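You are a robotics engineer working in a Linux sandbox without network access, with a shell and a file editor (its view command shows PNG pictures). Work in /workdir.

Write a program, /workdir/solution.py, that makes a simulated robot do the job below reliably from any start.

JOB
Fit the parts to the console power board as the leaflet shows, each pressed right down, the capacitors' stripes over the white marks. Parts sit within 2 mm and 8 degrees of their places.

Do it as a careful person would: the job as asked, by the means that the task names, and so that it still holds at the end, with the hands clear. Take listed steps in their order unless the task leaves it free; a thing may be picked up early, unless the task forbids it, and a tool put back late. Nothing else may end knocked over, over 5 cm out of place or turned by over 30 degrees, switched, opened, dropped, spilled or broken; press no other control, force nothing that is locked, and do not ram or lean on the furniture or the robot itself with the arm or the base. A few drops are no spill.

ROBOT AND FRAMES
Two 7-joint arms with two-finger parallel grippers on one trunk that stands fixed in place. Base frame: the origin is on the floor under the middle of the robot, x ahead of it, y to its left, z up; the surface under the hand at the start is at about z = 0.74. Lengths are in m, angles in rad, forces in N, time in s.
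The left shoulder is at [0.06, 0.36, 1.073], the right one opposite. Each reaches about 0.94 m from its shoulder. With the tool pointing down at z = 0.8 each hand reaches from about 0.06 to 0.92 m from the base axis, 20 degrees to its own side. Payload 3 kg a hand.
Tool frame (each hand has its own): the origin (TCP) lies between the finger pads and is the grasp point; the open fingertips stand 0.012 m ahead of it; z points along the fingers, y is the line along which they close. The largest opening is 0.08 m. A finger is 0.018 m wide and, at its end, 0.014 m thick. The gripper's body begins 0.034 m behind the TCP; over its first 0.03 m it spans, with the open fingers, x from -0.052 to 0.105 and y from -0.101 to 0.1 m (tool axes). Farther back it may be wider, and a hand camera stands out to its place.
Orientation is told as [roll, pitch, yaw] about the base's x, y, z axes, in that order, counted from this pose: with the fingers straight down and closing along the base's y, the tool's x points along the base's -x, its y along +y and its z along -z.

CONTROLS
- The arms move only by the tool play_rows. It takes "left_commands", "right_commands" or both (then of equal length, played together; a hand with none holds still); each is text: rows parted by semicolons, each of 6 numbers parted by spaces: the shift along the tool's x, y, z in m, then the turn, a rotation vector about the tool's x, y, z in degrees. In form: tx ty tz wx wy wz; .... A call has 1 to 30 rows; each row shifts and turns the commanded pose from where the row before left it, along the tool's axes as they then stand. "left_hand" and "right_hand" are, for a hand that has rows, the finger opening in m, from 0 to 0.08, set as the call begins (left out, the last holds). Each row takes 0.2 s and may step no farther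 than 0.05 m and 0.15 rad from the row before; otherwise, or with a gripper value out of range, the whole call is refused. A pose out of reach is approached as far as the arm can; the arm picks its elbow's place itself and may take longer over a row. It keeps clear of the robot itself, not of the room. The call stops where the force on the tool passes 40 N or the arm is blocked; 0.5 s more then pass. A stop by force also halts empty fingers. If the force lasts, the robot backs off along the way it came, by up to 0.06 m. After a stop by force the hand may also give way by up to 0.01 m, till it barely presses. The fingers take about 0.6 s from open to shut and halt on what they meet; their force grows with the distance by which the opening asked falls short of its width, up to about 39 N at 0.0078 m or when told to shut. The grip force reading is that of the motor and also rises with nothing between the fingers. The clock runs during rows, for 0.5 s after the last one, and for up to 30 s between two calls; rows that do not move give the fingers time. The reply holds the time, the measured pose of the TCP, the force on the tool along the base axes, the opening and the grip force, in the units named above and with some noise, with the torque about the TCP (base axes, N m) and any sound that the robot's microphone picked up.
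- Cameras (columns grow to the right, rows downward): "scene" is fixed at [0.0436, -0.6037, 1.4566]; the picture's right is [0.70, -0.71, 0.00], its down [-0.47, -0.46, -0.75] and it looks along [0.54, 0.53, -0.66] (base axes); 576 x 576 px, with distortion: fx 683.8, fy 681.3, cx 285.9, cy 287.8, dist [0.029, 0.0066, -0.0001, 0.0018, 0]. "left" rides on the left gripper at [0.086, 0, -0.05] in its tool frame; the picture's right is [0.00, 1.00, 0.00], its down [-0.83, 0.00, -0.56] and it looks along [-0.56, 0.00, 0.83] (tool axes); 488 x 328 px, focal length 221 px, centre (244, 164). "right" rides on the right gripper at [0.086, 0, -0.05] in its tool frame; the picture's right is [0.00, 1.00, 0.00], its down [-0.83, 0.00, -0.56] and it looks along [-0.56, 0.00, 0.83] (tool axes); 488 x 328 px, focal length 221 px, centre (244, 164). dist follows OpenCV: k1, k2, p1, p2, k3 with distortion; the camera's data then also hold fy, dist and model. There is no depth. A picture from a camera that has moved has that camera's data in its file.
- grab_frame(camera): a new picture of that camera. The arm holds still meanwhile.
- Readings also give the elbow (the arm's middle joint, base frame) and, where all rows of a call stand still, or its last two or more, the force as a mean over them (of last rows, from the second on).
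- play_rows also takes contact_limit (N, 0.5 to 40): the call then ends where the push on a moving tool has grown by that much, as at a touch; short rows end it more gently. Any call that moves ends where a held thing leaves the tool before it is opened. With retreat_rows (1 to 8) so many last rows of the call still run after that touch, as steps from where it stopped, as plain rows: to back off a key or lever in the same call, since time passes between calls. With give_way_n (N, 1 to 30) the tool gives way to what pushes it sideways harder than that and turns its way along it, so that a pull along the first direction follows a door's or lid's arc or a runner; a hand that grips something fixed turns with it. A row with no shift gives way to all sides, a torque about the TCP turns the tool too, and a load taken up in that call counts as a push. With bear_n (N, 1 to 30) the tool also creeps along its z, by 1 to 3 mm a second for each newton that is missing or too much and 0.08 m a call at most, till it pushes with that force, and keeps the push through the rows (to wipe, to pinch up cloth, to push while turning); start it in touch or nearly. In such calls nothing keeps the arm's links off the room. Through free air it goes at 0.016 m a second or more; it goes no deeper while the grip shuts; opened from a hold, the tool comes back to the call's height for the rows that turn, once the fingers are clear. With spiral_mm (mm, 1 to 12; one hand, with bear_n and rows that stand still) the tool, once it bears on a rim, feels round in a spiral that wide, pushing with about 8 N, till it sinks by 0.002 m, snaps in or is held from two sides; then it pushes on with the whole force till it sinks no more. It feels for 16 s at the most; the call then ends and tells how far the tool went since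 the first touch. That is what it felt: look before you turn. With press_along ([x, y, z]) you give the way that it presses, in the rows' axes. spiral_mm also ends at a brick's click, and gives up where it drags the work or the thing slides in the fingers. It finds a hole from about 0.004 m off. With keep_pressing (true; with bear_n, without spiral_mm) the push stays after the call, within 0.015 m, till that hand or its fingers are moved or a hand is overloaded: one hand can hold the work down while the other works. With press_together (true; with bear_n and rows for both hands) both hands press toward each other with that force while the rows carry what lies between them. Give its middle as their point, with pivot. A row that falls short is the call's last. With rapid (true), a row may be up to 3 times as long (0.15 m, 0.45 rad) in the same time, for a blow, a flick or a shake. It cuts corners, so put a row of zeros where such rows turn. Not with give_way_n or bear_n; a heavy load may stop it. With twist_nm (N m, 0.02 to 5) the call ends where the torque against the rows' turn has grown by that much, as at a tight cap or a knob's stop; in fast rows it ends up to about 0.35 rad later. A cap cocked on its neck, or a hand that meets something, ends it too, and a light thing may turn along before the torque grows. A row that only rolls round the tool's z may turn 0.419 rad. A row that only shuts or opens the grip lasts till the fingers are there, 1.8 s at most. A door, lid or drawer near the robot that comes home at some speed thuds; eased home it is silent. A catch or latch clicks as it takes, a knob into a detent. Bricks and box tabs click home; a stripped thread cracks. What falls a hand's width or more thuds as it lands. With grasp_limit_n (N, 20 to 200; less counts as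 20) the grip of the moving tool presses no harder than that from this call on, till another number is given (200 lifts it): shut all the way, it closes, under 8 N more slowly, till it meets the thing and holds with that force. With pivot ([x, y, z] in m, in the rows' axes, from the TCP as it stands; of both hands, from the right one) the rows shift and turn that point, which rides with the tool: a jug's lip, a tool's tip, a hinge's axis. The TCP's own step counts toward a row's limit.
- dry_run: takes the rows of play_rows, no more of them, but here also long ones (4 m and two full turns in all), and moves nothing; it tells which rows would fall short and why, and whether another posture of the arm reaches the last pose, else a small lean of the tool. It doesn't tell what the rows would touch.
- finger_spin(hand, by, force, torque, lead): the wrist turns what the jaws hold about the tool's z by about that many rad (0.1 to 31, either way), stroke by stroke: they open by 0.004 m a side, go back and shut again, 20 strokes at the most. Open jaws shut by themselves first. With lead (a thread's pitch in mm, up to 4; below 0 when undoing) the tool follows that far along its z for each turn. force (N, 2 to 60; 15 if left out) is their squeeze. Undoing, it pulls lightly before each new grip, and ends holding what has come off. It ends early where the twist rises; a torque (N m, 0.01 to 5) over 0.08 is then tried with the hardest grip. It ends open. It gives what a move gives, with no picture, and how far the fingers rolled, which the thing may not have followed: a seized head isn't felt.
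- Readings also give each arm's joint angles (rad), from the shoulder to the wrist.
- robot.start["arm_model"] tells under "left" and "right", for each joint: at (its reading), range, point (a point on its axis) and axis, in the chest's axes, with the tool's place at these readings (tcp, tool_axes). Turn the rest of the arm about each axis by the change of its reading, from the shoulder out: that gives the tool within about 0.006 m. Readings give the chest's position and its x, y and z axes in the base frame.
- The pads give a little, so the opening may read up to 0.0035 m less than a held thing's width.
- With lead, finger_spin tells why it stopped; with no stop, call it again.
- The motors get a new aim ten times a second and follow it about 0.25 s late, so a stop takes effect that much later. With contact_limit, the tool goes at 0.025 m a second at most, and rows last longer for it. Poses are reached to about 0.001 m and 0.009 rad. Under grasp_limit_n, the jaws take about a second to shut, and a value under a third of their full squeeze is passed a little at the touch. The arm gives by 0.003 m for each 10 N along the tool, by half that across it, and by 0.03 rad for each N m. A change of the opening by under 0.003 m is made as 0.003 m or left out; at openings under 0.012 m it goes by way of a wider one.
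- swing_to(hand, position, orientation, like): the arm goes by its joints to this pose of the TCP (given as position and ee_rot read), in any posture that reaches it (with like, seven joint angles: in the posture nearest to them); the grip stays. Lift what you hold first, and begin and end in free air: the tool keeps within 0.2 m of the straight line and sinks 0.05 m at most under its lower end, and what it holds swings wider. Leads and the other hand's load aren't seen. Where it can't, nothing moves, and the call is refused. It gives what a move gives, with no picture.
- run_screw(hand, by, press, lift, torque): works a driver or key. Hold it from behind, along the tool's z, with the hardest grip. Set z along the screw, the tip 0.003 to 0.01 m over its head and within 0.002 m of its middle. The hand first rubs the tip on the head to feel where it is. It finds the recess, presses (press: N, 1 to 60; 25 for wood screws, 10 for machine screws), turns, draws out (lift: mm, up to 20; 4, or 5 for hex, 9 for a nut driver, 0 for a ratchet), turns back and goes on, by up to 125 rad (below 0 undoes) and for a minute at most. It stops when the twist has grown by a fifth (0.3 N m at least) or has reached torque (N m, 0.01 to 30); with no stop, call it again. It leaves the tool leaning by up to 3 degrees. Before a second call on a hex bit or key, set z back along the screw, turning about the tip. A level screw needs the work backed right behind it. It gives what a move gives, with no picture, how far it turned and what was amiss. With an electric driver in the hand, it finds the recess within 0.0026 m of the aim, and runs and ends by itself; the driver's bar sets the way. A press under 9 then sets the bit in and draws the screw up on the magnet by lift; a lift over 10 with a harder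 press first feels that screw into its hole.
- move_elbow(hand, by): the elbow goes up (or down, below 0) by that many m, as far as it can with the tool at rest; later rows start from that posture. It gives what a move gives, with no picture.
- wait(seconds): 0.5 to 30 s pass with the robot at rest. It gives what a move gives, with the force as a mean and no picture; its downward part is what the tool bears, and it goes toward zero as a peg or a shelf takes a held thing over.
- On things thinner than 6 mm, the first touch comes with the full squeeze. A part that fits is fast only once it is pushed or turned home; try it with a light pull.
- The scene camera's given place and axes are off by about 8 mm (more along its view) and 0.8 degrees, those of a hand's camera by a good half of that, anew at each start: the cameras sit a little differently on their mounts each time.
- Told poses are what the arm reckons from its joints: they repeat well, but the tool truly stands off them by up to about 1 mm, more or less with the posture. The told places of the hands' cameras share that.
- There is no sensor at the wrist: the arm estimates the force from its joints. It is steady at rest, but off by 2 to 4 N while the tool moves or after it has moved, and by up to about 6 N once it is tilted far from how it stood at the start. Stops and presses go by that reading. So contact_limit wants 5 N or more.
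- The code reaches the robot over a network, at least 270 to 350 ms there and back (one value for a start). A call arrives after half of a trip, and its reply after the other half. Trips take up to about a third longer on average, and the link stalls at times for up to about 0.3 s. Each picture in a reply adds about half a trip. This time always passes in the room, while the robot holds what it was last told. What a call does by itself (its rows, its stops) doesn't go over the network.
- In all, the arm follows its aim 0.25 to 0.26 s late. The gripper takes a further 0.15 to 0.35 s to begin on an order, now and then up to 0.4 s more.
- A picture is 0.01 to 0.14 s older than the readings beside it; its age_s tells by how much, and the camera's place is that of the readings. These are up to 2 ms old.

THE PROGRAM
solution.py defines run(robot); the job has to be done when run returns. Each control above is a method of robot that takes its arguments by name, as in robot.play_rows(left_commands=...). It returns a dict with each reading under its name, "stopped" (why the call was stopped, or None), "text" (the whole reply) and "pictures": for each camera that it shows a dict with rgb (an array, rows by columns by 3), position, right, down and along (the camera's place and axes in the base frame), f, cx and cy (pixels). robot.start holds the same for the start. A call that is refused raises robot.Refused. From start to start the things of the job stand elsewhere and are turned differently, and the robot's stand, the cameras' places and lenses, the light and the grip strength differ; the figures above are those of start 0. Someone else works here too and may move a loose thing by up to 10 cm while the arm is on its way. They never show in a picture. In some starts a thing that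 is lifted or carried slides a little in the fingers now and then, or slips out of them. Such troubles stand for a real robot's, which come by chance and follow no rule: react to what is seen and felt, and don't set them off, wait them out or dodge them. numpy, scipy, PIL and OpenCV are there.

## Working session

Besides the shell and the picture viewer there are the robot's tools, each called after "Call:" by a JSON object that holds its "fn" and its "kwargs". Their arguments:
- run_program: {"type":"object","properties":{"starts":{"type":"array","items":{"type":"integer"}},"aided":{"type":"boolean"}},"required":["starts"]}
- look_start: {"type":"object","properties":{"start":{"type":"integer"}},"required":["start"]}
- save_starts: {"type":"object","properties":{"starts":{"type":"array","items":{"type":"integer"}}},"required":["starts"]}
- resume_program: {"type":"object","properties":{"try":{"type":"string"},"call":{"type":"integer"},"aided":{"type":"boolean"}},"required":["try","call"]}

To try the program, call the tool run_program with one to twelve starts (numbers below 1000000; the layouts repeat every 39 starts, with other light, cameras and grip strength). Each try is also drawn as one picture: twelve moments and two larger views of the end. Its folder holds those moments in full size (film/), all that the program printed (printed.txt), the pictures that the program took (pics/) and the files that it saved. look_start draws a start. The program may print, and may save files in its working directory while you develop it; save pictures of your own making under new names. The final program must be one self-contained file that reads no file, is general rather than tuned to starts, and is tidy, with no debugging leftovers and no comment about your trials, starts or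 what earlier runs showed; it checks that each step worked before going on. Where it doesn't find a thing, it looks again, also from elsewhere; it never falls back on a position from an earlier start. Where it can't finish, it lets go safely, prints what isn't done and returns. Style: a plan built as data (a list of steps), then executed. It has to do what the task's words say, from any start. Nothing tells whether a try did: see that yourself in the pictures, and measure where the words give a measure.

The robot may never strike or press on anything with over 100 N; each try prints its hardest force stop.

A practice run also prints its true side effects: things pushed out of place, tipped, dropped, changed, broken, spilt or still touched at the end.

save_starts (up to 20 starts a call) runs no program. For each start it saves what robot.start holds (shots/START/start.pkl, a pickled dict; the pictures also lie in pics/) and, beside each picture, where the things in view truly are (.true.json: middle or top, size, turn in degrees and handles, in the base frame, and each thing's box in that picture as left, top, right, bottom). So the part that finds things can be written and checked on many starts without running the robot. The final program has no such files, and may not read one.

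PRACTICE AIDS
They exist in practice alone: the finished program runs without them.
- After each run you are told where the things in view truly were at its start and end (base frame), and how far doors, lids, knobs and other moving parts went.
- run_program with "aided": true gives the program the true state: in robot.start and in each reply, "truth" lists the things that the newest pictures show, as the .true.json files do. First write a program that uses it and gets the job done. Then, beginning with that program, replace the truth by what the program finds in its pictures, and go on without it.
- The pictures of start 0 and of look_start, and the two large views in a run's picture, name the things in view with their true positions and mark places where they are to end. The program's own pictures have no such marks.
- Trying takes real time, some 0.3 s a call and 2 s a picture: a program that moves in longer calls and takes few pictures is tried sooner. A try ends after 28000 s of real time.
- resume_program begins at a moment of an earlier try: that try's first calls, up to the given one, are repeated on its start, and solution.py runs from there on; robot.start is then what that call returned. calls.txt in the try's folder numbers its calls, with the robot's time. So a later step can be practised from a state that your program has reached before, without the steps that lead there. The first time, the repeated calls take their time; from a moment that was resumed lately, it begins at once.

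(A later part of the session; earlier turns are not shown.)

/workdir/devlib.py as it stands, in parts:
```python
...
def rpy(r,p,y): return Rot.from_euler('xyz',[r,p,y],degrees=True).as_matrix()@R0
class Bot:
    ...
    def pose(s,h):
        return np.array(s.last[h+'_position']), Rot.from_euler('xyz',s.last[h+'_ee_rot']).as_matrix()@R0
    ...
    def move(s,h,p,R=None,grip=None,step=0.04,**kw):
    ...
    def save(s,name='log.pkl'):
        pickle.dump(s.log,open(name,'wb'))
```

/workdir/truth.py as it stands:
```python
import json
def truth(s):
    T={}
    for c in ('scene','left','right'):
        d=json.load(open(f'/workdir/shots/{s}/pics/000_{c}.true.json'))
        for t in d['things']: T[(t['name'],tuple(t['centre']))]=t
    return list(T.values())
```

View /workdir/v/a.png

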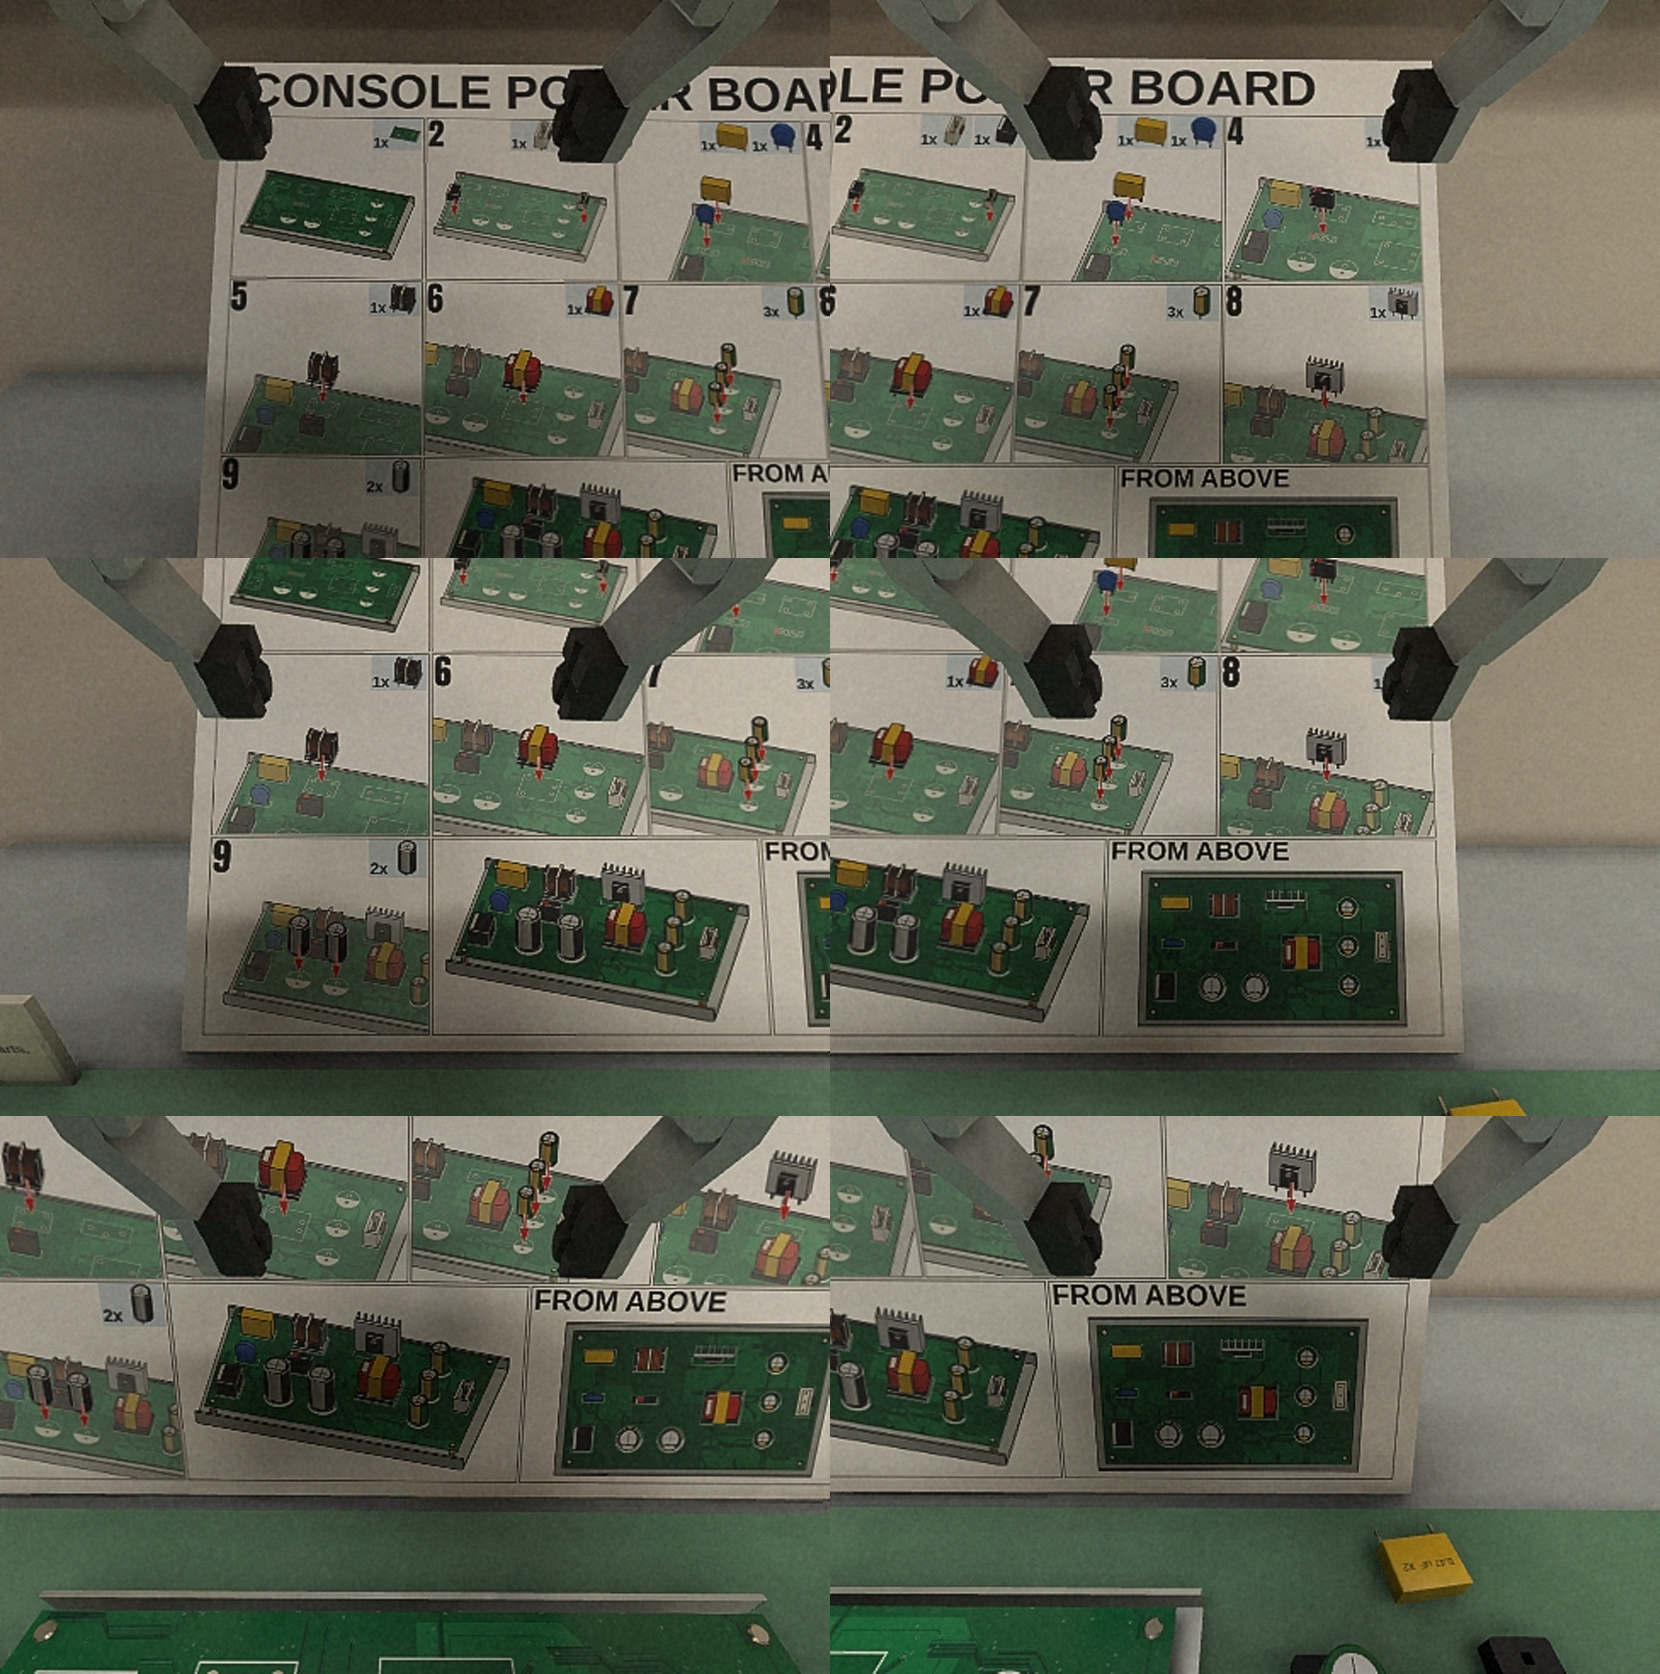

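View /workdir/v/b.png

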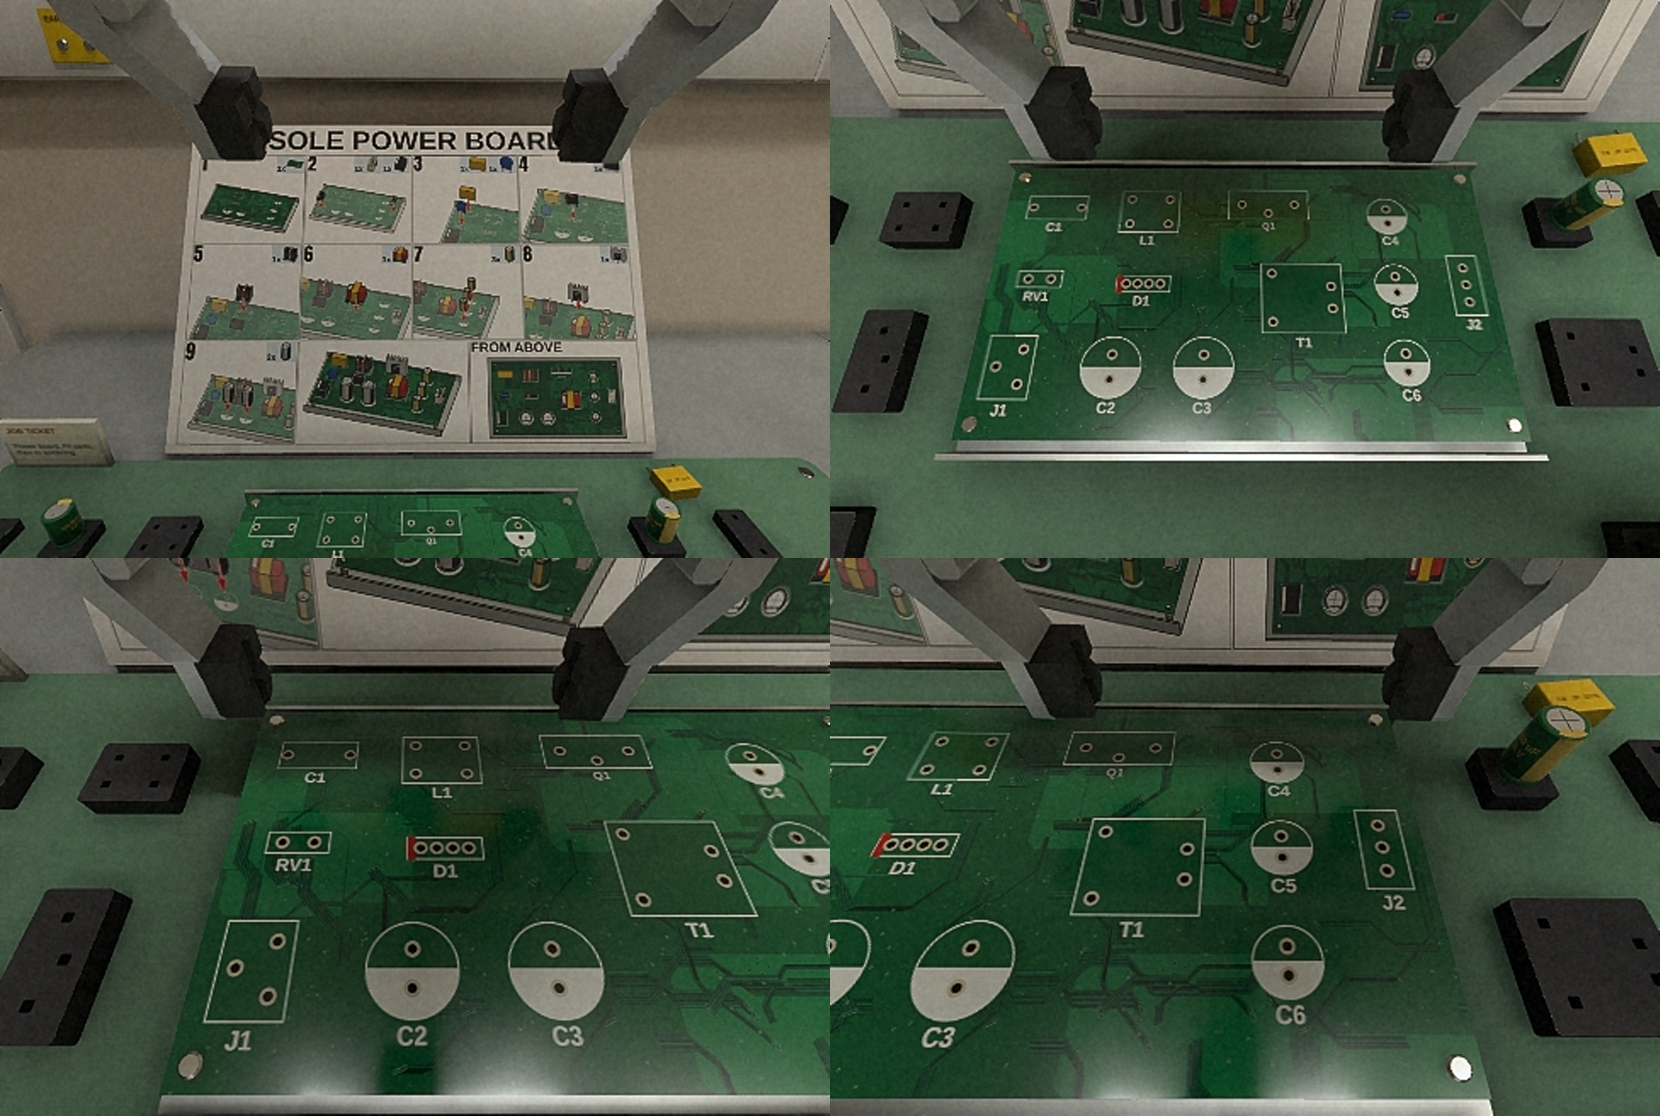

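```bash
cd /workdir
cat > solution.py <<'E'
import sys, os, time
sys.path.insert(0,'/workdir')
from devlib import *
CAM=np.array([0.086,0,-0.05]); AL=np.array([-0.5625,0,0.8268])
def run(robot):
    t0=time.time()
    b=Bot(robot)
    T=robot.start['truth']
    bx,by,_=[t for t in T if t['name']=='console power board'][0]['centre']
    def park(h):
        p,R=b.pose(h)
        b.move(h,[p[0],p[1],max(p[2],0.95)],rpy(0,0,0))
        b.move(h,[0.38,0.5 if h=='left' else -0.5,1.05],rpy(0,0,0))
    def shot(h,tag):
        r=b.shot(h,tag); r['read']={k:v for k,v in b.last.items() if k not in('text','truth')}
    def look(h,tgt,d,R,tag,ray=AL):
        c=np.array(tgt)-d*(R@ray)
        b.move(h,c-R@CAM,R); shot(h,tag)
    park('left'); park('right')
    for h in ('left','right'):
        sg=1 if h=='left' else -1
        b.move(h,[bx-0.05,by,1.0],rpy(0,0,0))
        for pitch,yaw,d in ((0,0,0.2),(30,0,0.2),(5,45,0.17),(15,90,0.19),(5,0,0.14),(5,-45,0.17),(15,-90,0.19),(15,0,0.2)):
            look(h,[bx-0.01,by,0.763],d,rpy(0,pitch,yaw),'board')
        print('time',time.time()-t0)
        ray=np.array([-0.4,0,0.9165])
        for t in sorted(T,key=lambda t:t['centre'][1]*sg):
            if t['name'] in('leaflet','console power board','green job tray'): continue
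            if (t['centre'][1]>0)!=(sg>0): continue
            near=t['centre'][0]>bx+0.02
            for pitch,yaw,d in (((0,-35,0.125),(0,35,0.125),(20,0,0.125)) if near else ((0,-100,0.12),(0,100,0.12),(0,0,0.12))):
                if not near and yaw==100: b.move(h,b.pose(h)[0]+[0,0,0.02],rpy(0,0,0))
                look(h,t['centre'],d,rpy(0,pitch,yaw),(t['name'],tuple(t['centre'])),ray)
            b.move(h,b.pose(h)[0]+[-0.03,0,0.03],rpy(0,0,0))
        park(h)
        print('time',time.time()-t0)
    b.save()
E
```

```text
(no output)
```

Call:
{"fn": "run_program", "kwargs": {"starts": [1,16], "aided": true}}

```text
start 1: the program ran to its end; ended at 282 s after 143 calls; force stops 1, the hardest at 49 N; side effects: none; picture: runs/005_start1/film.png
truly, at the start (base frame, m): mains connector middle [0.356, 0.172, 0.751], turned 176.0 degrees; disc varistor middle [0.465, 0.23, 0.763], turned -90.0 degrees; film capacitor middle [0.656, -0.219, 0.753], turned 146.0 degrees; copper choke middle [0.432, 0.057, 0.758], turned 20.0 degrees; bridge rectifier middle [0.465, -0.15, 0.763], turned 90.0 degrees; large capacitor middle [0.494, 0.165, 0.759], turned -5.0 degrees; large capacitor middle [0.567, -0.292, 0.759], turned -56.0 degrees; transistor heat sink middle [0.393, 0.224, 0.756], turned 156.0 degrees; transformer middle [0.396, -0.173, 0.765], turned -141.0 degrees; small capacitor middle [0.604, 0.202, 0.756], turned -87.0 degrees; small capacitor middle [0.605, -0.18, 0.756], turned 15.0 degrees; small capacitor middle [0.461, 0.123, 0.756], turned 53.0 degrees; output connector middle [0.457, -0.298, 0.755], turned -161.0 degrees; console power board middle [0.565, 0.01, 0.757], turned -90.0 degrees; green job tray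 middle [0.525, 0.01, 0.767], turned -90.0 degrees; leaflet middle [0.78, 0.01, 0.873], turned -90.0 degrees
truly, at the end (base frame, m): mains connector middle [0.356, 0.172, 0.751], turned 176.0 degrees; disc varistor middle [0.465, 0.23, 0.763], turned -90.0 degrees; film capacitor middle [0.656, -0.219, 0.753], turned 146.0 degrees; copper choke middle [0.432, 0.057, 0.758], turned 20.0 degrees; bridge rectifier middle [0.465, -0.15, 0.763], turned 90.0 degrees; large capacitor middle [0.495, 0.165, 0.759], turned -5.0 degrees; large capacitor middle [0.567, -0.293, 0.759], turned -57.0 degrees; transistor heat sink middle [0.393, 0.224, 0.756], turned 156.0 degrees; transformer middle [0.396, -0.173, 0.765], turned -141.0 degrees; small capacitor middle [0.604, 0.201, 0.756], turned -90.0 degrees; small capacitor middle [0.606, -0.18, 0.756], turned 15.0 degrees; small capacitor middle [0.461, 0.124, 0.756], turned 53.0 degrees; output connector middle [0.457, -0.298, 0.755], turned -160.0 degrees; white parts box inner wall middle [0.472, -0.699, 0.741], turned to 0.0 degrees (shut 90.0, open 0.0); white parts box wall top middle [0.472, -0.725, 0.741], turned to -0.0 degrees (shut 90.0, open 0.0); white parts box right front ear middle [0.363, -0.748, 0.741], turned to -0.0 degrees (shut 90.0, open 0.0)
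truly, parts that move: white parts box inner wall turns from 90 (shut) to 0 (open) degrees: 0 at the start, 0 to 0 on the way, 0 at the end; white parts box wall top turns from 90 (shut) to 0 (open) degrees: -0 at the start, -0 to -0 on the way, -0 at the end; white parts box right front ear turns from 90 (shut) to 0 (open) degrees: -0 at the start, -0 to -0 on the way, -0 at the end
4  0.22] F [-0.1, 0.5, 2.3] t 221.5 pics []
right move [ 0.6345 -0.1594  0.8206] err mm [-0.2  0.1  0. ] deg [-0.49  0.    0.01] F [1.2, -2.4, 0.3] t 225.1 pics []
right move [ 0.6609 -0.18    0.8044] err mm [-0.6  0.7 -0.4] deg [ 0.16 -0.12 -0.17] F [1.2, -1.3, 0.0] t 227.7 pics []
right move [ 0.6303 -0.1793  0.834 ] err mm [ 0.4 -1.5  0.4] deg [ 0.11 -0.11 -0.11] F [2.5, -1.7, -0.3] t 229.7 pics []
right move [ 0.6855 -0.2396  0.8176] err mm [ 0.7  0.4 -0.6] deg [0.04 0.46 0.22] F [-0.2, -0.4, 0.7] t 231.5 pics []
right move [ 0.6855 -0.1984  0.8176] err mm [0.2 0.2 0.9] deg [-0.14 -0.31  0.01] F [0.2, -2.4, 0.8] t 235.0 pics []
STOP stopped in row 6 (right hand): the force on the tool passed its limit at 49 N (the readings are from after the stop); the commanded pose is now the measured one
right move [ 0.7119 -0.219   0.8014] err mm [-10.4   9.7  10.7] deg [ 0.63 -4.28  3.45] F [-3.8, -0.6, 3.7] t 238.3 pics []
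right move [ 0.6715 -0.2093  0.8421] err mm [-0.4 -0.5  0.5] deg [-0.23  0.8  -0.11] F [0.6, -1.4, -0.3] t 241.1 pics []
right move [ 0.5604 -0.3294  0.819 ] err mm [ 0.7  0.9 -0.8] deg [ 0.37 -0.18 -0.44] F [2.3, -1.2, 0.9] t 244.7 pics []
right move [ 0.5611 -0.3285  0.8382] err mm [-0.4 -0.5 -0.7] deg [-0.29  0.28  0.69] F [2.0, -2.1, -0.1] t 248.9 pics []
right move [ 0.5604 -0.2546  0.819 ] err mm [0.3 0.8 0.4] deg [-0.23 -0.04 -0.31] F [-0.5, -0.8, 1.4] t 252.7 pics []
right move [ 0.605 -0.292  0.819] err mm [ 0.7 -1.1  0.4] deg [ 0.17 -0.   -0.29] F [-0.8, -1.7, 0.5] t 256.9 pics []
right move [ 0.5757 -0.2931  0.8494] err mm [ 0.  -0.8  0.6] deg [0.11 0.17 0.52] F [0.7, -1.6, 0.3] t 259.5 pics []
right move [ 0.4504 -0.3354  0.815 ] err mm [-0.9  0.9 -0.8] deg [-0.13 -0.09 -0.1 ] F [1.9, -1.2, 0.1] t 263.9 pics []
right move [ 0.4495 -0.3345  0.8342] err mm [-0.3  0.8 -0.7] deg [-0.11 -0.11  0.23] F [1.9, -1.6, 0.1] t 268.0 pics []
right move [ 0.4504 -0.2606  0.815 ] err mm [ 0.5 -0.2  0.2] deg [ 0.03  0.18 -0.19] F [1.6, -1.0, 2.5] t 271.7 pics []
right move [ 0.495 -0.298  0.815] err mm [-0.1 -0.4  0.9] deg [-0.   -0.11 -0.29] F [0.5, -1.5, 1.2] t 275.9 pics []
right move [ 0.4649 -0.2984  0.8459] err mm [-0.2  0.2 -0.7] deg [-0.   -0.23 -0.11] F [1.1, -0.9, 0.1] t 277.7 pics []
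right move [ 0.4647 -0.2982  0.95  ] err mm [ 0.8 -0.5  0.1] deg [-0.    0.23  0.29] F [0.1, -0.2, -0.5] t 279.4 pics []
right move [ 0.38 -0.5   1.05] err mm [-0.4  0.1 -0.1] deg [ 0.4  -0.11  0.  ] F [1.5, 0.2, 0.4] t 281.6 pics []
time 255.83497214317322

start 16: the program ran to its end; ended at 273 s after 143 calls; force stops 1, the hardest at 48 N; side effects: none; picture: runs/005_start16/film.png
truly, at the start (base frame, m): mains connector middle [0.399, 0.038, 0.757], turned 11.0 degrees; disc varistor middle [0.415, 0.23, 0.763], turned -90.0 degrees; film capacitor middle [0.606, -0.259, 0.753], turned 25.0 degrees; copper choke middle [0.452, 0.15, 0.758], turned -3.0 degrees; bridge rectifier middle [0.415, -0.15, 0.763], turned 90.0 degrees; large capacitor middle [0.45, 0.247, 0.759], turned -11.0 degrees; large capacitor middle [0.534, -0.253, 0.759], turned -37.0 degrees; transistor heat sink middle [0.392, -0.094, 0.756], turned 72.0 degrees; transformer middle [0.334, -0.202, 0.765], turned -103.0 degrees; small capacitor middle [0.607, 0.218, 0.756], turned 12.0 degrees; small capacitor middle [0.608, -0.158, 0.756], turned -12.0 degrees; small capacitor middle [0.395, 0.116, 0.756], turned 20.0 degrees; output connector middle [0.362, -0.252, 0.755], turned -135.0 degrees; console power board middle [0.515, 0.01, 0.757], turned -90.0 degrees; green job tray middle [0.475, 0.01, 0.767], turned -90.0 degrees; leaflet middle [0.73, 0.01, 0.873], turned -90.0 degrees
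truly, at the end (base frame, m): mains connector middle [0.399, 0.038, 0.757], turned 11.0 degrees; disc varistor middle [0.415, 0.23, 0.763], turned -90.0 degrees; film capacitor middle [0.606, -0.259, 0.753], turned 25.0 degrees; copper choke middle [0.452, 0.15, 0.758], turned -3.0 degrees; bridge rectifier middle [0.415, -0.15, 0.763], turned 90.0 degrees; large capacitor middle [0.45, 0.247, 0.759], turned -11.0 degrees; large capacitor middle [0.534, -0.253, 0.759], turned -37.0 degrees; transistor heat sink middle [0.392, -0.094, 0.756], turned 72.0 degrees; transformer middle [0.334, -0.202, 0.765], turned -103.0 degrees; small capacitor middle [0.607, 0.218, 0.756], turned 12.0 degrees; small capacitor middle [0.608, -0.158, 0.756], turned -12.0 degrees; small capacitor middle [0.395, 0.116, 0.756], turned 20.0 degrees; output connector middle [0.362, -0.252, 0.755], turned -135.0 degrees; white parts box inner wall middle [0.422, -0.7, 0.741], turned to 0.0 degrees (shut 90.0, open 0.0); white parts box wall top middle [0.422, -0.725, 0.741], turned to -0.0 degrees (shut 90.0, open 0.0); white parts box front wall middle [0.422, -0.751, 0.741], turned to -0.0 degrees (shut 90.0, open 0.0)
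truly, parts that move: white parts box inner wall turns from 90 (shut) to 0 (open) degrees: 0 at the start, 0 to 0 on the way, 0 at the end; white parts box wall top turns from 90 (shut) to 0 (open) degrees: -0 at the start, -0 to -0 on the way, -0 at the end; white parts box front wall turns from 90 (shut) to 0 (open) degrees: -0 at the start, -0 to -0 on the way, -0 at the end
.3274 -0.2394  0.825 ] err mm [-0.  -0.5 -0.3] deg [ 0.02 -0.53  0.08] F [0.9, -1.2, 0.6] t 210.6 pics []
right move [ 0.3274 -0.2399  0.8447] err mm [ 0.2  0.7 -0.4] deg [0.11 0.29 0.17] F [0.9, 0.7, 1.3] t 214.7 pics []
right move [ 0.3274 -0.1646  0.825 ] err mm [-0.   0.2  0. ] deg [-0.16  0.26 -0.02] F [0.7, -0.5, 1.1] t 218.5 pics []
right move [ 0.372 -0.202  0.825] err mm [ 0.1 -0.5 -0.9] deg [0.17 0.   0.  ] F [-2.2, 0.9, 0.3] t 222.7 pics []
right move [ 0.3421 -0.2025  0.8541] err mm [0.4 0.2 0.3] deg [-0.12 -0.4  -0.29] F [0.9, -1.3, -0.7] t 224.4 pics []
right move [ 0.3554 -0.2894  0.815 ] err mm [-0.5 -0.2  0.3] deg [-0.04  0.41 -0.1 ] F [-0.9, 0.5, 2.0] t 228.0 pics []
right move [ 0.3549 -0.2896  0.8353] err mm [ 0.1  0.4 -0.3] deg [ 0.   -0.11  0.63] F [-1.2, -0.6, 1.2] t 232.2 pics []
right move [ 0.3554 -0.2146  0.815 ] err mm [ 0.6 -0.9  0.1] deg [ 0.15  0.14 -0.19] F [-1.6, -0.5, 2.7] t 235.8 pics []
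right move [ 0.4   -0.252  0.815] err mm [-0.1 -0.2  0.5] deg [-0.   -0.4  -0.11] F [-0.3, 0.7, 0.8] t 239.9 pics []
right move [ 0.3699 -0.2522  0.8455] err mm [0.2 0.7 0. ] deg [-0.23 -0.11 -0.  ] F [0.1, -1.4, 0.6] t 241.7 pics []
right move [ 0.5274 -0.2904  0.819 ] err mm [ 0.1 -0.6 -1.1] deg [0.1  0.56 0.02] F [-1.7, 1.7, -0.1] t 245.3 pics []
right move [ 0.5275 -0.291   0.8379] err mm [-0.5  0.2  0.5] deg [-0.11 -0.11  0.17] F [-0.8, 1.1, -0.4] t 249.3 pics []
right move [ 0.5274 -0.2156  0.819 ] err mm [ 0.6 -0.1 -1. ] deg [-0.28 -0.05  0.1 ] F [1.3, -1.7, 1.8] t 253.0 pics []
right move [ 0.572 -0.253  0.819] err mm [-0.3 -0.1  1. ] deg [ 0.34 -0.12 -0.52] F [-0.2, -0.3, 0.6] t 257.0 pics []
right move [ 0.5417 -0.2531  0.85  ] err mm [-0.6  1.1 -1. ] deg [-0.29 -0.    0.29] F [-0.4, 0.7, 1.3] t 258.8 pics []
right move [ 0.6355 -0.2796  0.8176] err mm [-0.2 -0.8  0.4] deg [ 0.4   0.07 -0.24] F [-0.7, 1.0, 2.0] t 260.6 pics []
right move [ 0.6355 -0.2384  0.8176] err mm [ 0.6  0.7 -0.1] deg [-0.24  0.04  0.18] F [0.5, 0.8, 1.7] t 263.9 pics []
right move [ 0.6619 -0.259   0.8014] err mm [-0.5 -0.1 -0.9] deg [-0.11  0.11  0.15] F [0.0, 0.3, -0.3] t 266.5 pics []
right move [ 0.6314 -0.2591  0.8305] err mm [ 0.4 -0.5 -0.2] deg [ 0.4  -0.23 -0.29] F [0.5, -0.6, 0.4] t 268.4 pics []
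right move [ 0.6318 -0.2596  0.95  ] err mm [0.1 1.  0.8] deg [-0.23 -0.    0.06] F [0.2, -0.7, 1.7] t 269.8 pics []
right move [ 0.38 -0.5   1.05] err mm [ 0.4 -0.1 -0.4] deg [ 0.   -0.11  0.11] F [0.1, 0.4, 0.6] t 272.6 pics []
time 251.83511424064636
```

```bash
cd /workdir; ls runs
```

```text
003_start6
004_start6
005_start1
005_start16
```

```bash
cd /workdir; grep -B1 -A1 STOP runs/005_start16/printed.txt | cut -c1-200; cat > viewparts.py <<'E'
import cv2, numpy as np, pickle, sys
def crops(run, names, half=50, sc=4, gain=1.0):
    L=pickle.load(open(run+'/log.pkl','rb'))
    out=[]
    for tag,c,r in L:
        if tag=='board' or tag[0] not in names: continue
        p=r['pictures'][c]; d=np.array(tag[1])-p['position']
        u=p['cx']+p['f']*(d@p['right'])/(d@p['along']); v=p['cy']+p['f']*(d@p['down'])/(d@p['along'])
        im=cv2.getRectSubPix(np.ascontiguousarray(p['rgb'][:,:,::-1]),(2*half,2*half),(float(round(u))+.5,float(round(v))+.5))
        im=(255*(im/255.)**gain).astype(np.uint8)
        out.append(cv2.resize(cv2.rotate(im,cv2.ROTATE_180),None,fx=sc,fy=sc,interpolation=cv2.INTER_CUBIC))
    return out
def sheet(ims,n):
    while len(ims)%n: ims.append(np.zeros_like(ims[0]))
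    return np.vstack([np.hstack(ims[i:i+n]) for i in range(0,len(ims),n)])
if __name__=='__main__':
    ims=[]
    for n in ('mains connector','copper choke','transistor heat sink','transformer','output connector'):
        for run in ('runs/005_start1','runs/005_start16'): ims+=crops(run,[n],sc=3,gain=0.7)
    cv2.imwrite('v/a.png',sheet(ims,6))
    ims=[]
    for n in ('disc varistor','bridge rectifier','film capacitor','large capacitor','small capacitor'):
        for run in ('runs/005_start1','runs/005_start16'): ims+=crops(run,[n],sc=3,gain=0.7)
    cv2.imwrite('v/b.png',sheet(ims[:36],6))
E
python3 viewparts.py
```

```text
right move [ 0.6375 -0.1374  0.8206] err mm [-0.5 -0.9  0.2] deg [-0.33 -0.23 -0.11] F [0.2, -1.7, 1.5] t 201.8 pics []
STOP stopped in row 6 (right hand): the force on the tool passed its limit at 48 N (the readings are from after the stop); the commanded pose is now the measured one
right move [ 0.6639 -0.158   0.8044] err mm [-10.3  15.   11.1] deg [-0.09 -4.19  3.68] F [-4.0, 2.3, 2.2] t 205.0 pics []
```

View /workdir/v/a.png

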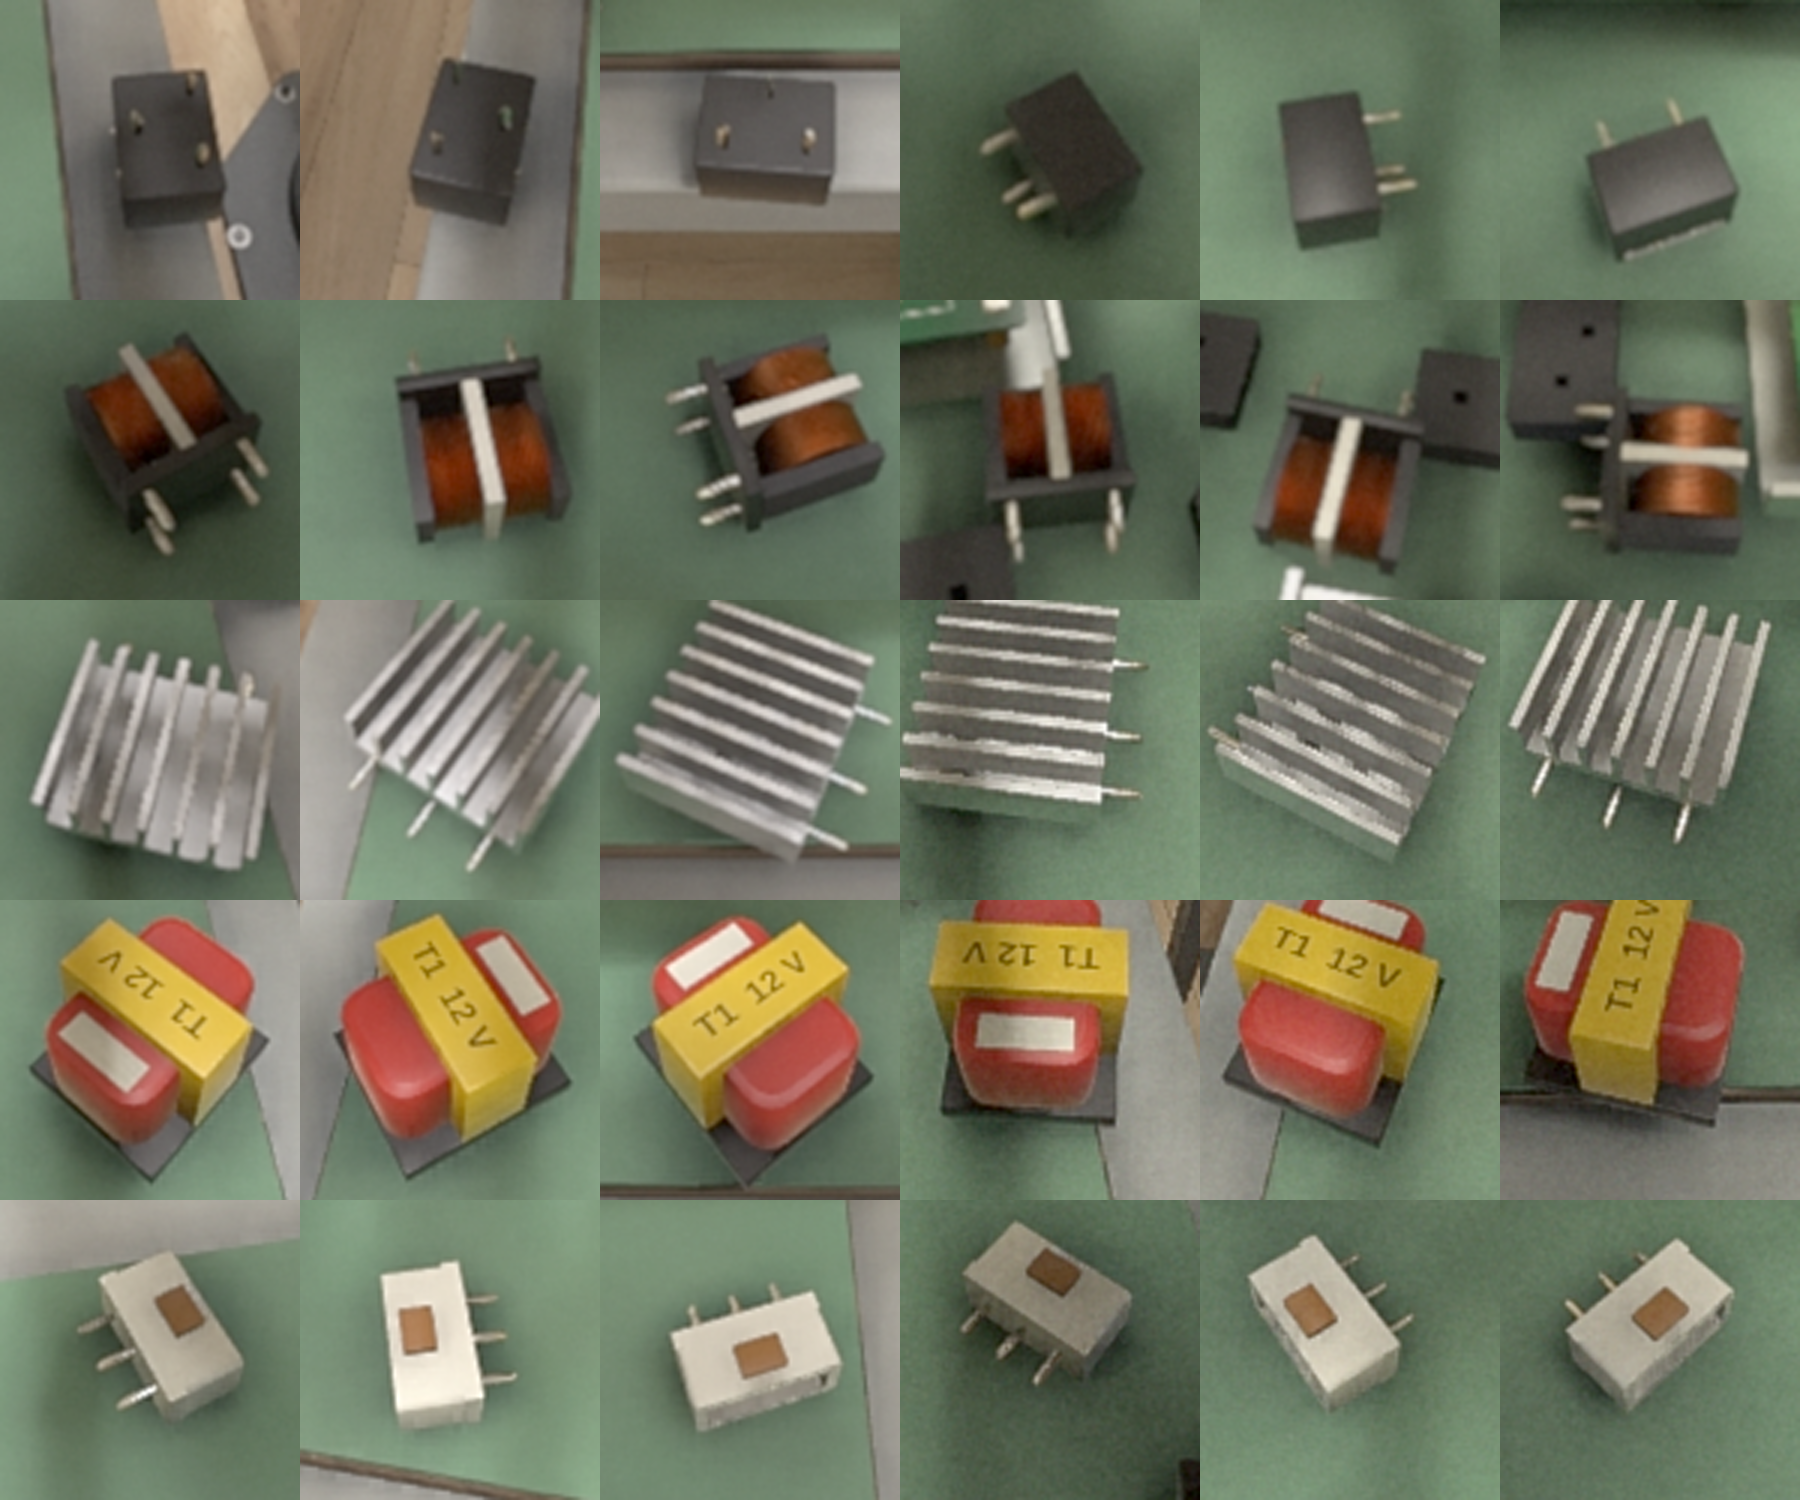

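View /workdir/v/b.png

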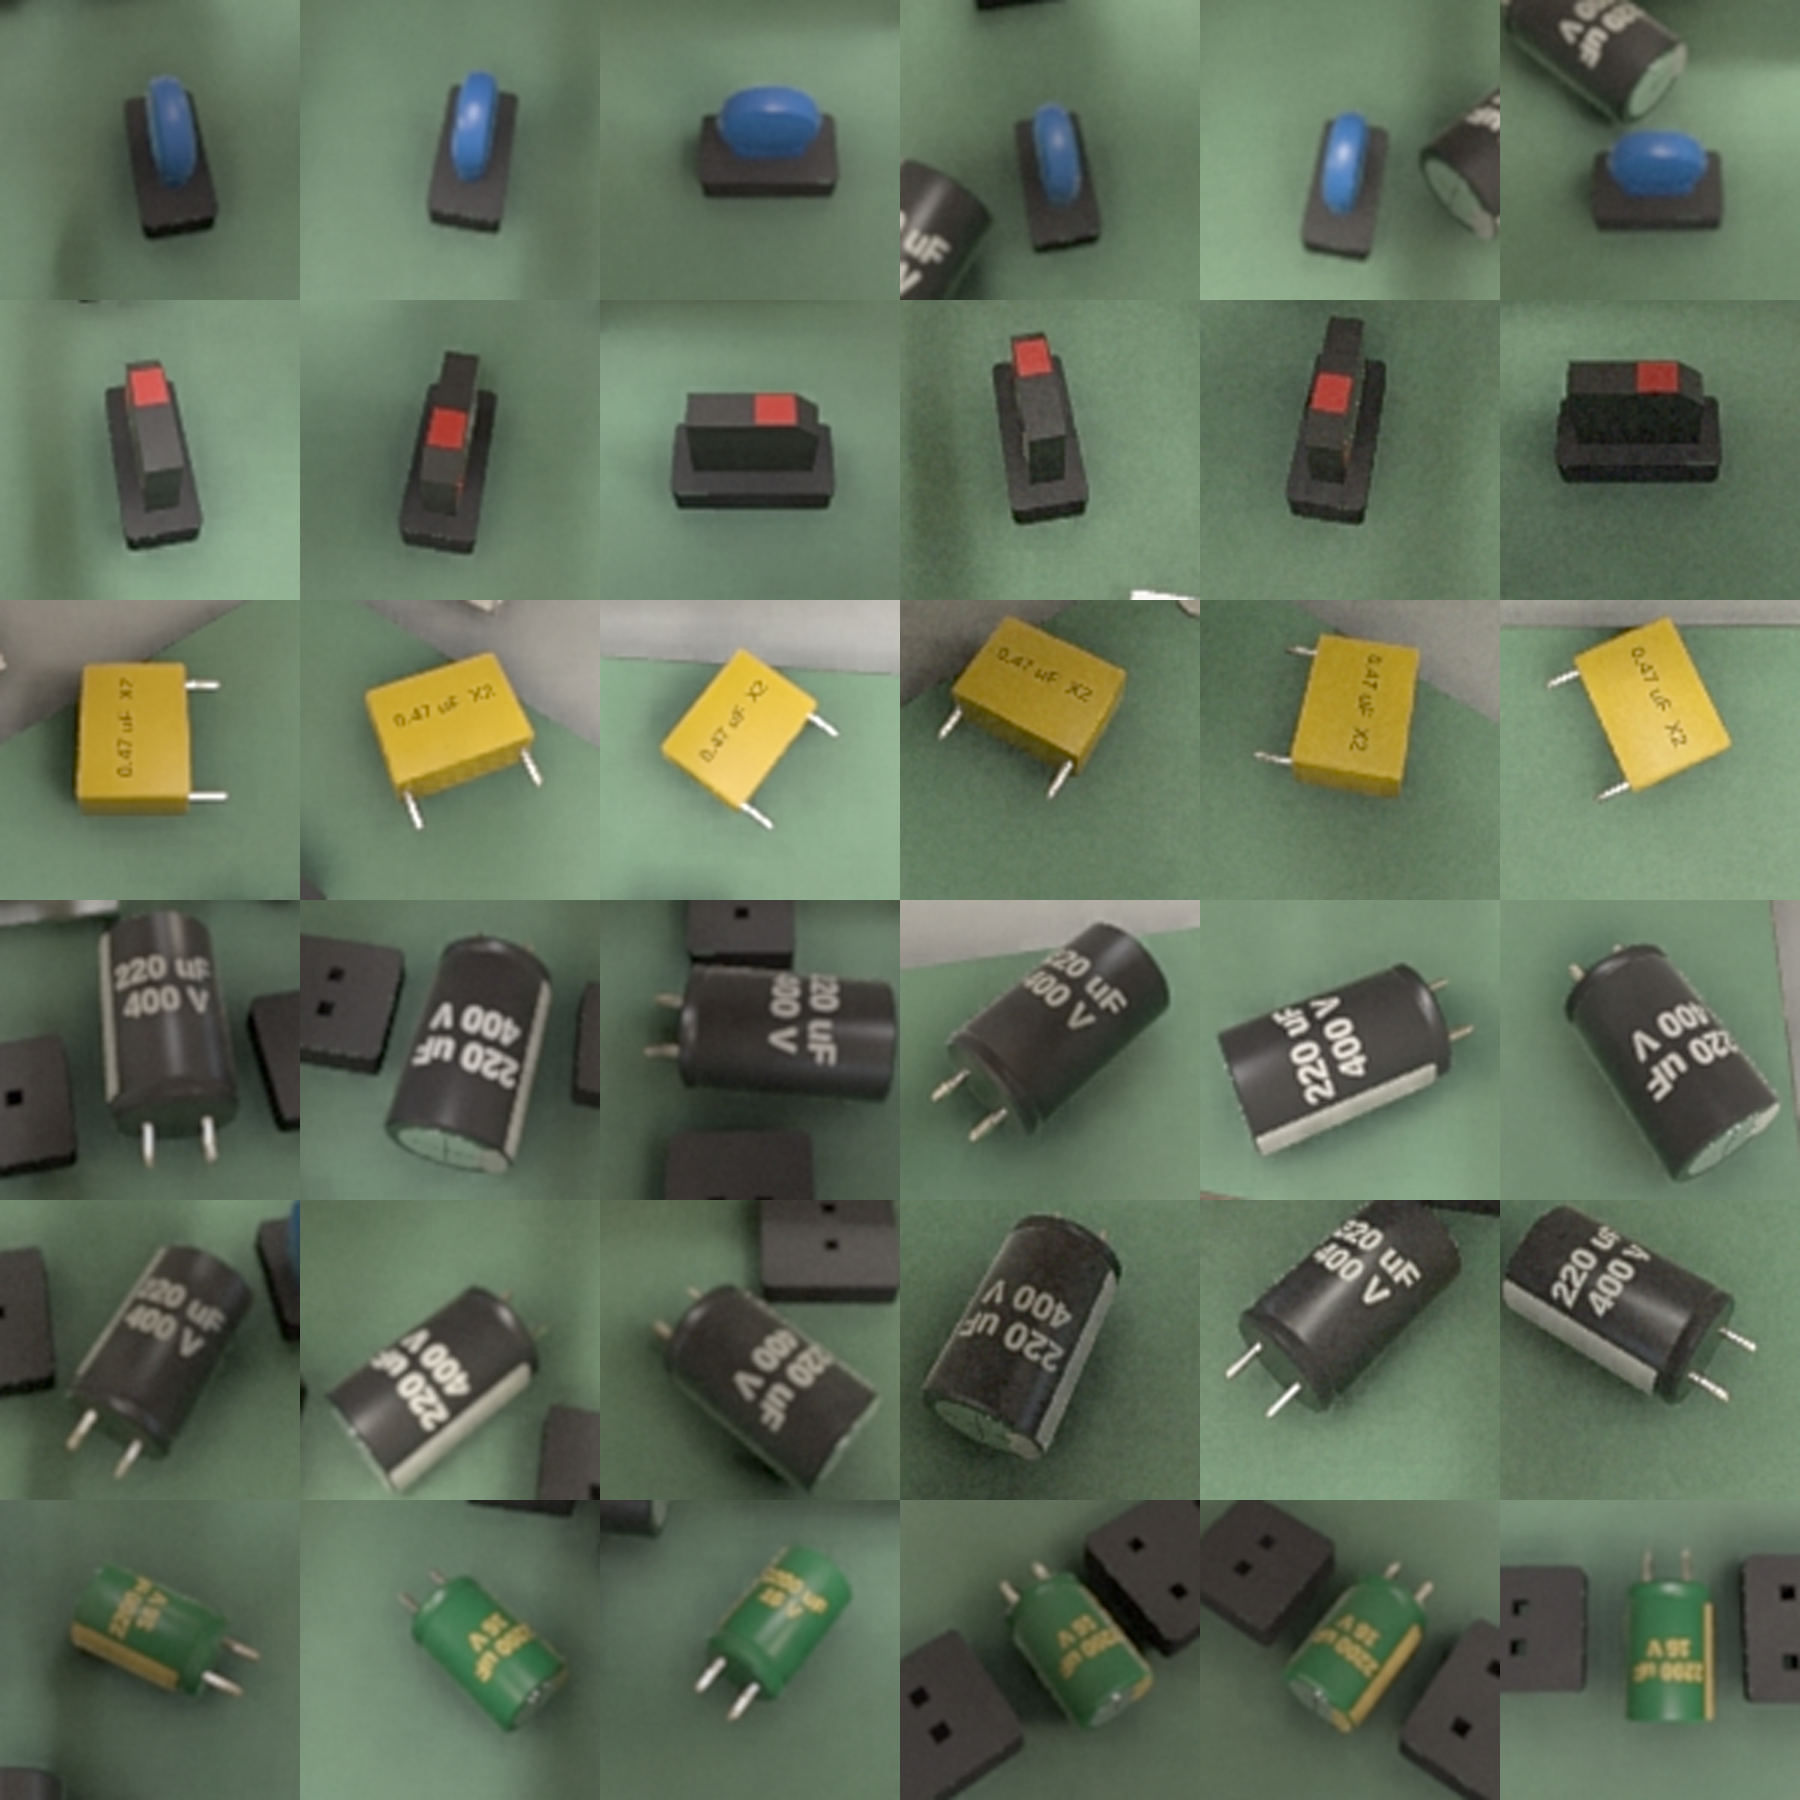

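```bash
cd /workdir; cat > bd.py <<'E'
import cv2, numpy as np, pickle
from scipy.spatial.transform import Rotation as Rot
R0=np.diag([-1.,1,-1])
def proj(p,X):
    d=X-p['position']; z=d@p['along']
    return np.stack([p['cx']+p['f']*(d@p['right'])/z,p['cy']+p['f']*(d@p['down'])/z],-1)
def rect(p,c,z,res=0.00025,hx=0.075,hy=0.125):
    xs=np.arange(hx,-hx,-res); ys=np.arange(hy,-hy,-res)
    X=np.stack(np.broadcast_arrays(c[0]+xs[:,None],c[1]+ys[None,:],z),-1)
    uv=proj(p,X).astype(np.float32)
    return cv2.remap(p['rgb'],uv[...,0],uv[...,1],cv2.INTER_CUBIC)
if __name__=='__main__':
    L=pickle.load(open('runs/005_start1/log.pkl','rb'))
    V=[(c,r) for t,c,r in L if t=='board']
    for c,r in V[:3]:
        p=r['pictures'][c]; rd=r['read']
        R=Rot.from_euler('xyz',rd[c+'_ee_rot']).as_matrix()@R0
        print(R.T@(p['position']-rd[c+'_position']), R.T@p['along'], R.T@p['right'], p['position'],p['along'])
    im=rect(V[1][1]['pictures']['left'],(0.565,0.01),0.764,res=0.000125*1.25)
    cv2.imwrite('v/a.png',im[:,:,::-1]); print(im.shape)
E
python3 bd.py
```

```text
[ 8.48e-02  1.00e-04 -4.98e-02] [-5.623e-01  3.000e-04  8.269e-01] [9.e-04 1.e+00 3.e-04] [0.444  0.01   0.9289] [ 5.623e-01  3.000e-04 -8.269e-01]
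[ 0.0851121   0.0003023  -0.05083275] [-5.62987435e-01  3.83235473e-04  8.26426513e-01] [ 5.75395999e-04  1.00002941e+00 -1.43577226e-04] [0.541  0.0105 0.9623] [ 0.0779 -0.0076 -0.9969]
[ 8.55225504e-02 -9.11833406e-05 -5.10432666e-02] [-5.62143325e-01  5.42218367e-04  8.26976849e-01] [1.48258351e-03 9.99993541e-01 3.17408595e-04] [ 0.4978 -0.0485  0.9125] [ 0.3438  0.3478 -0.8722]
(960, 1600, 3)
```

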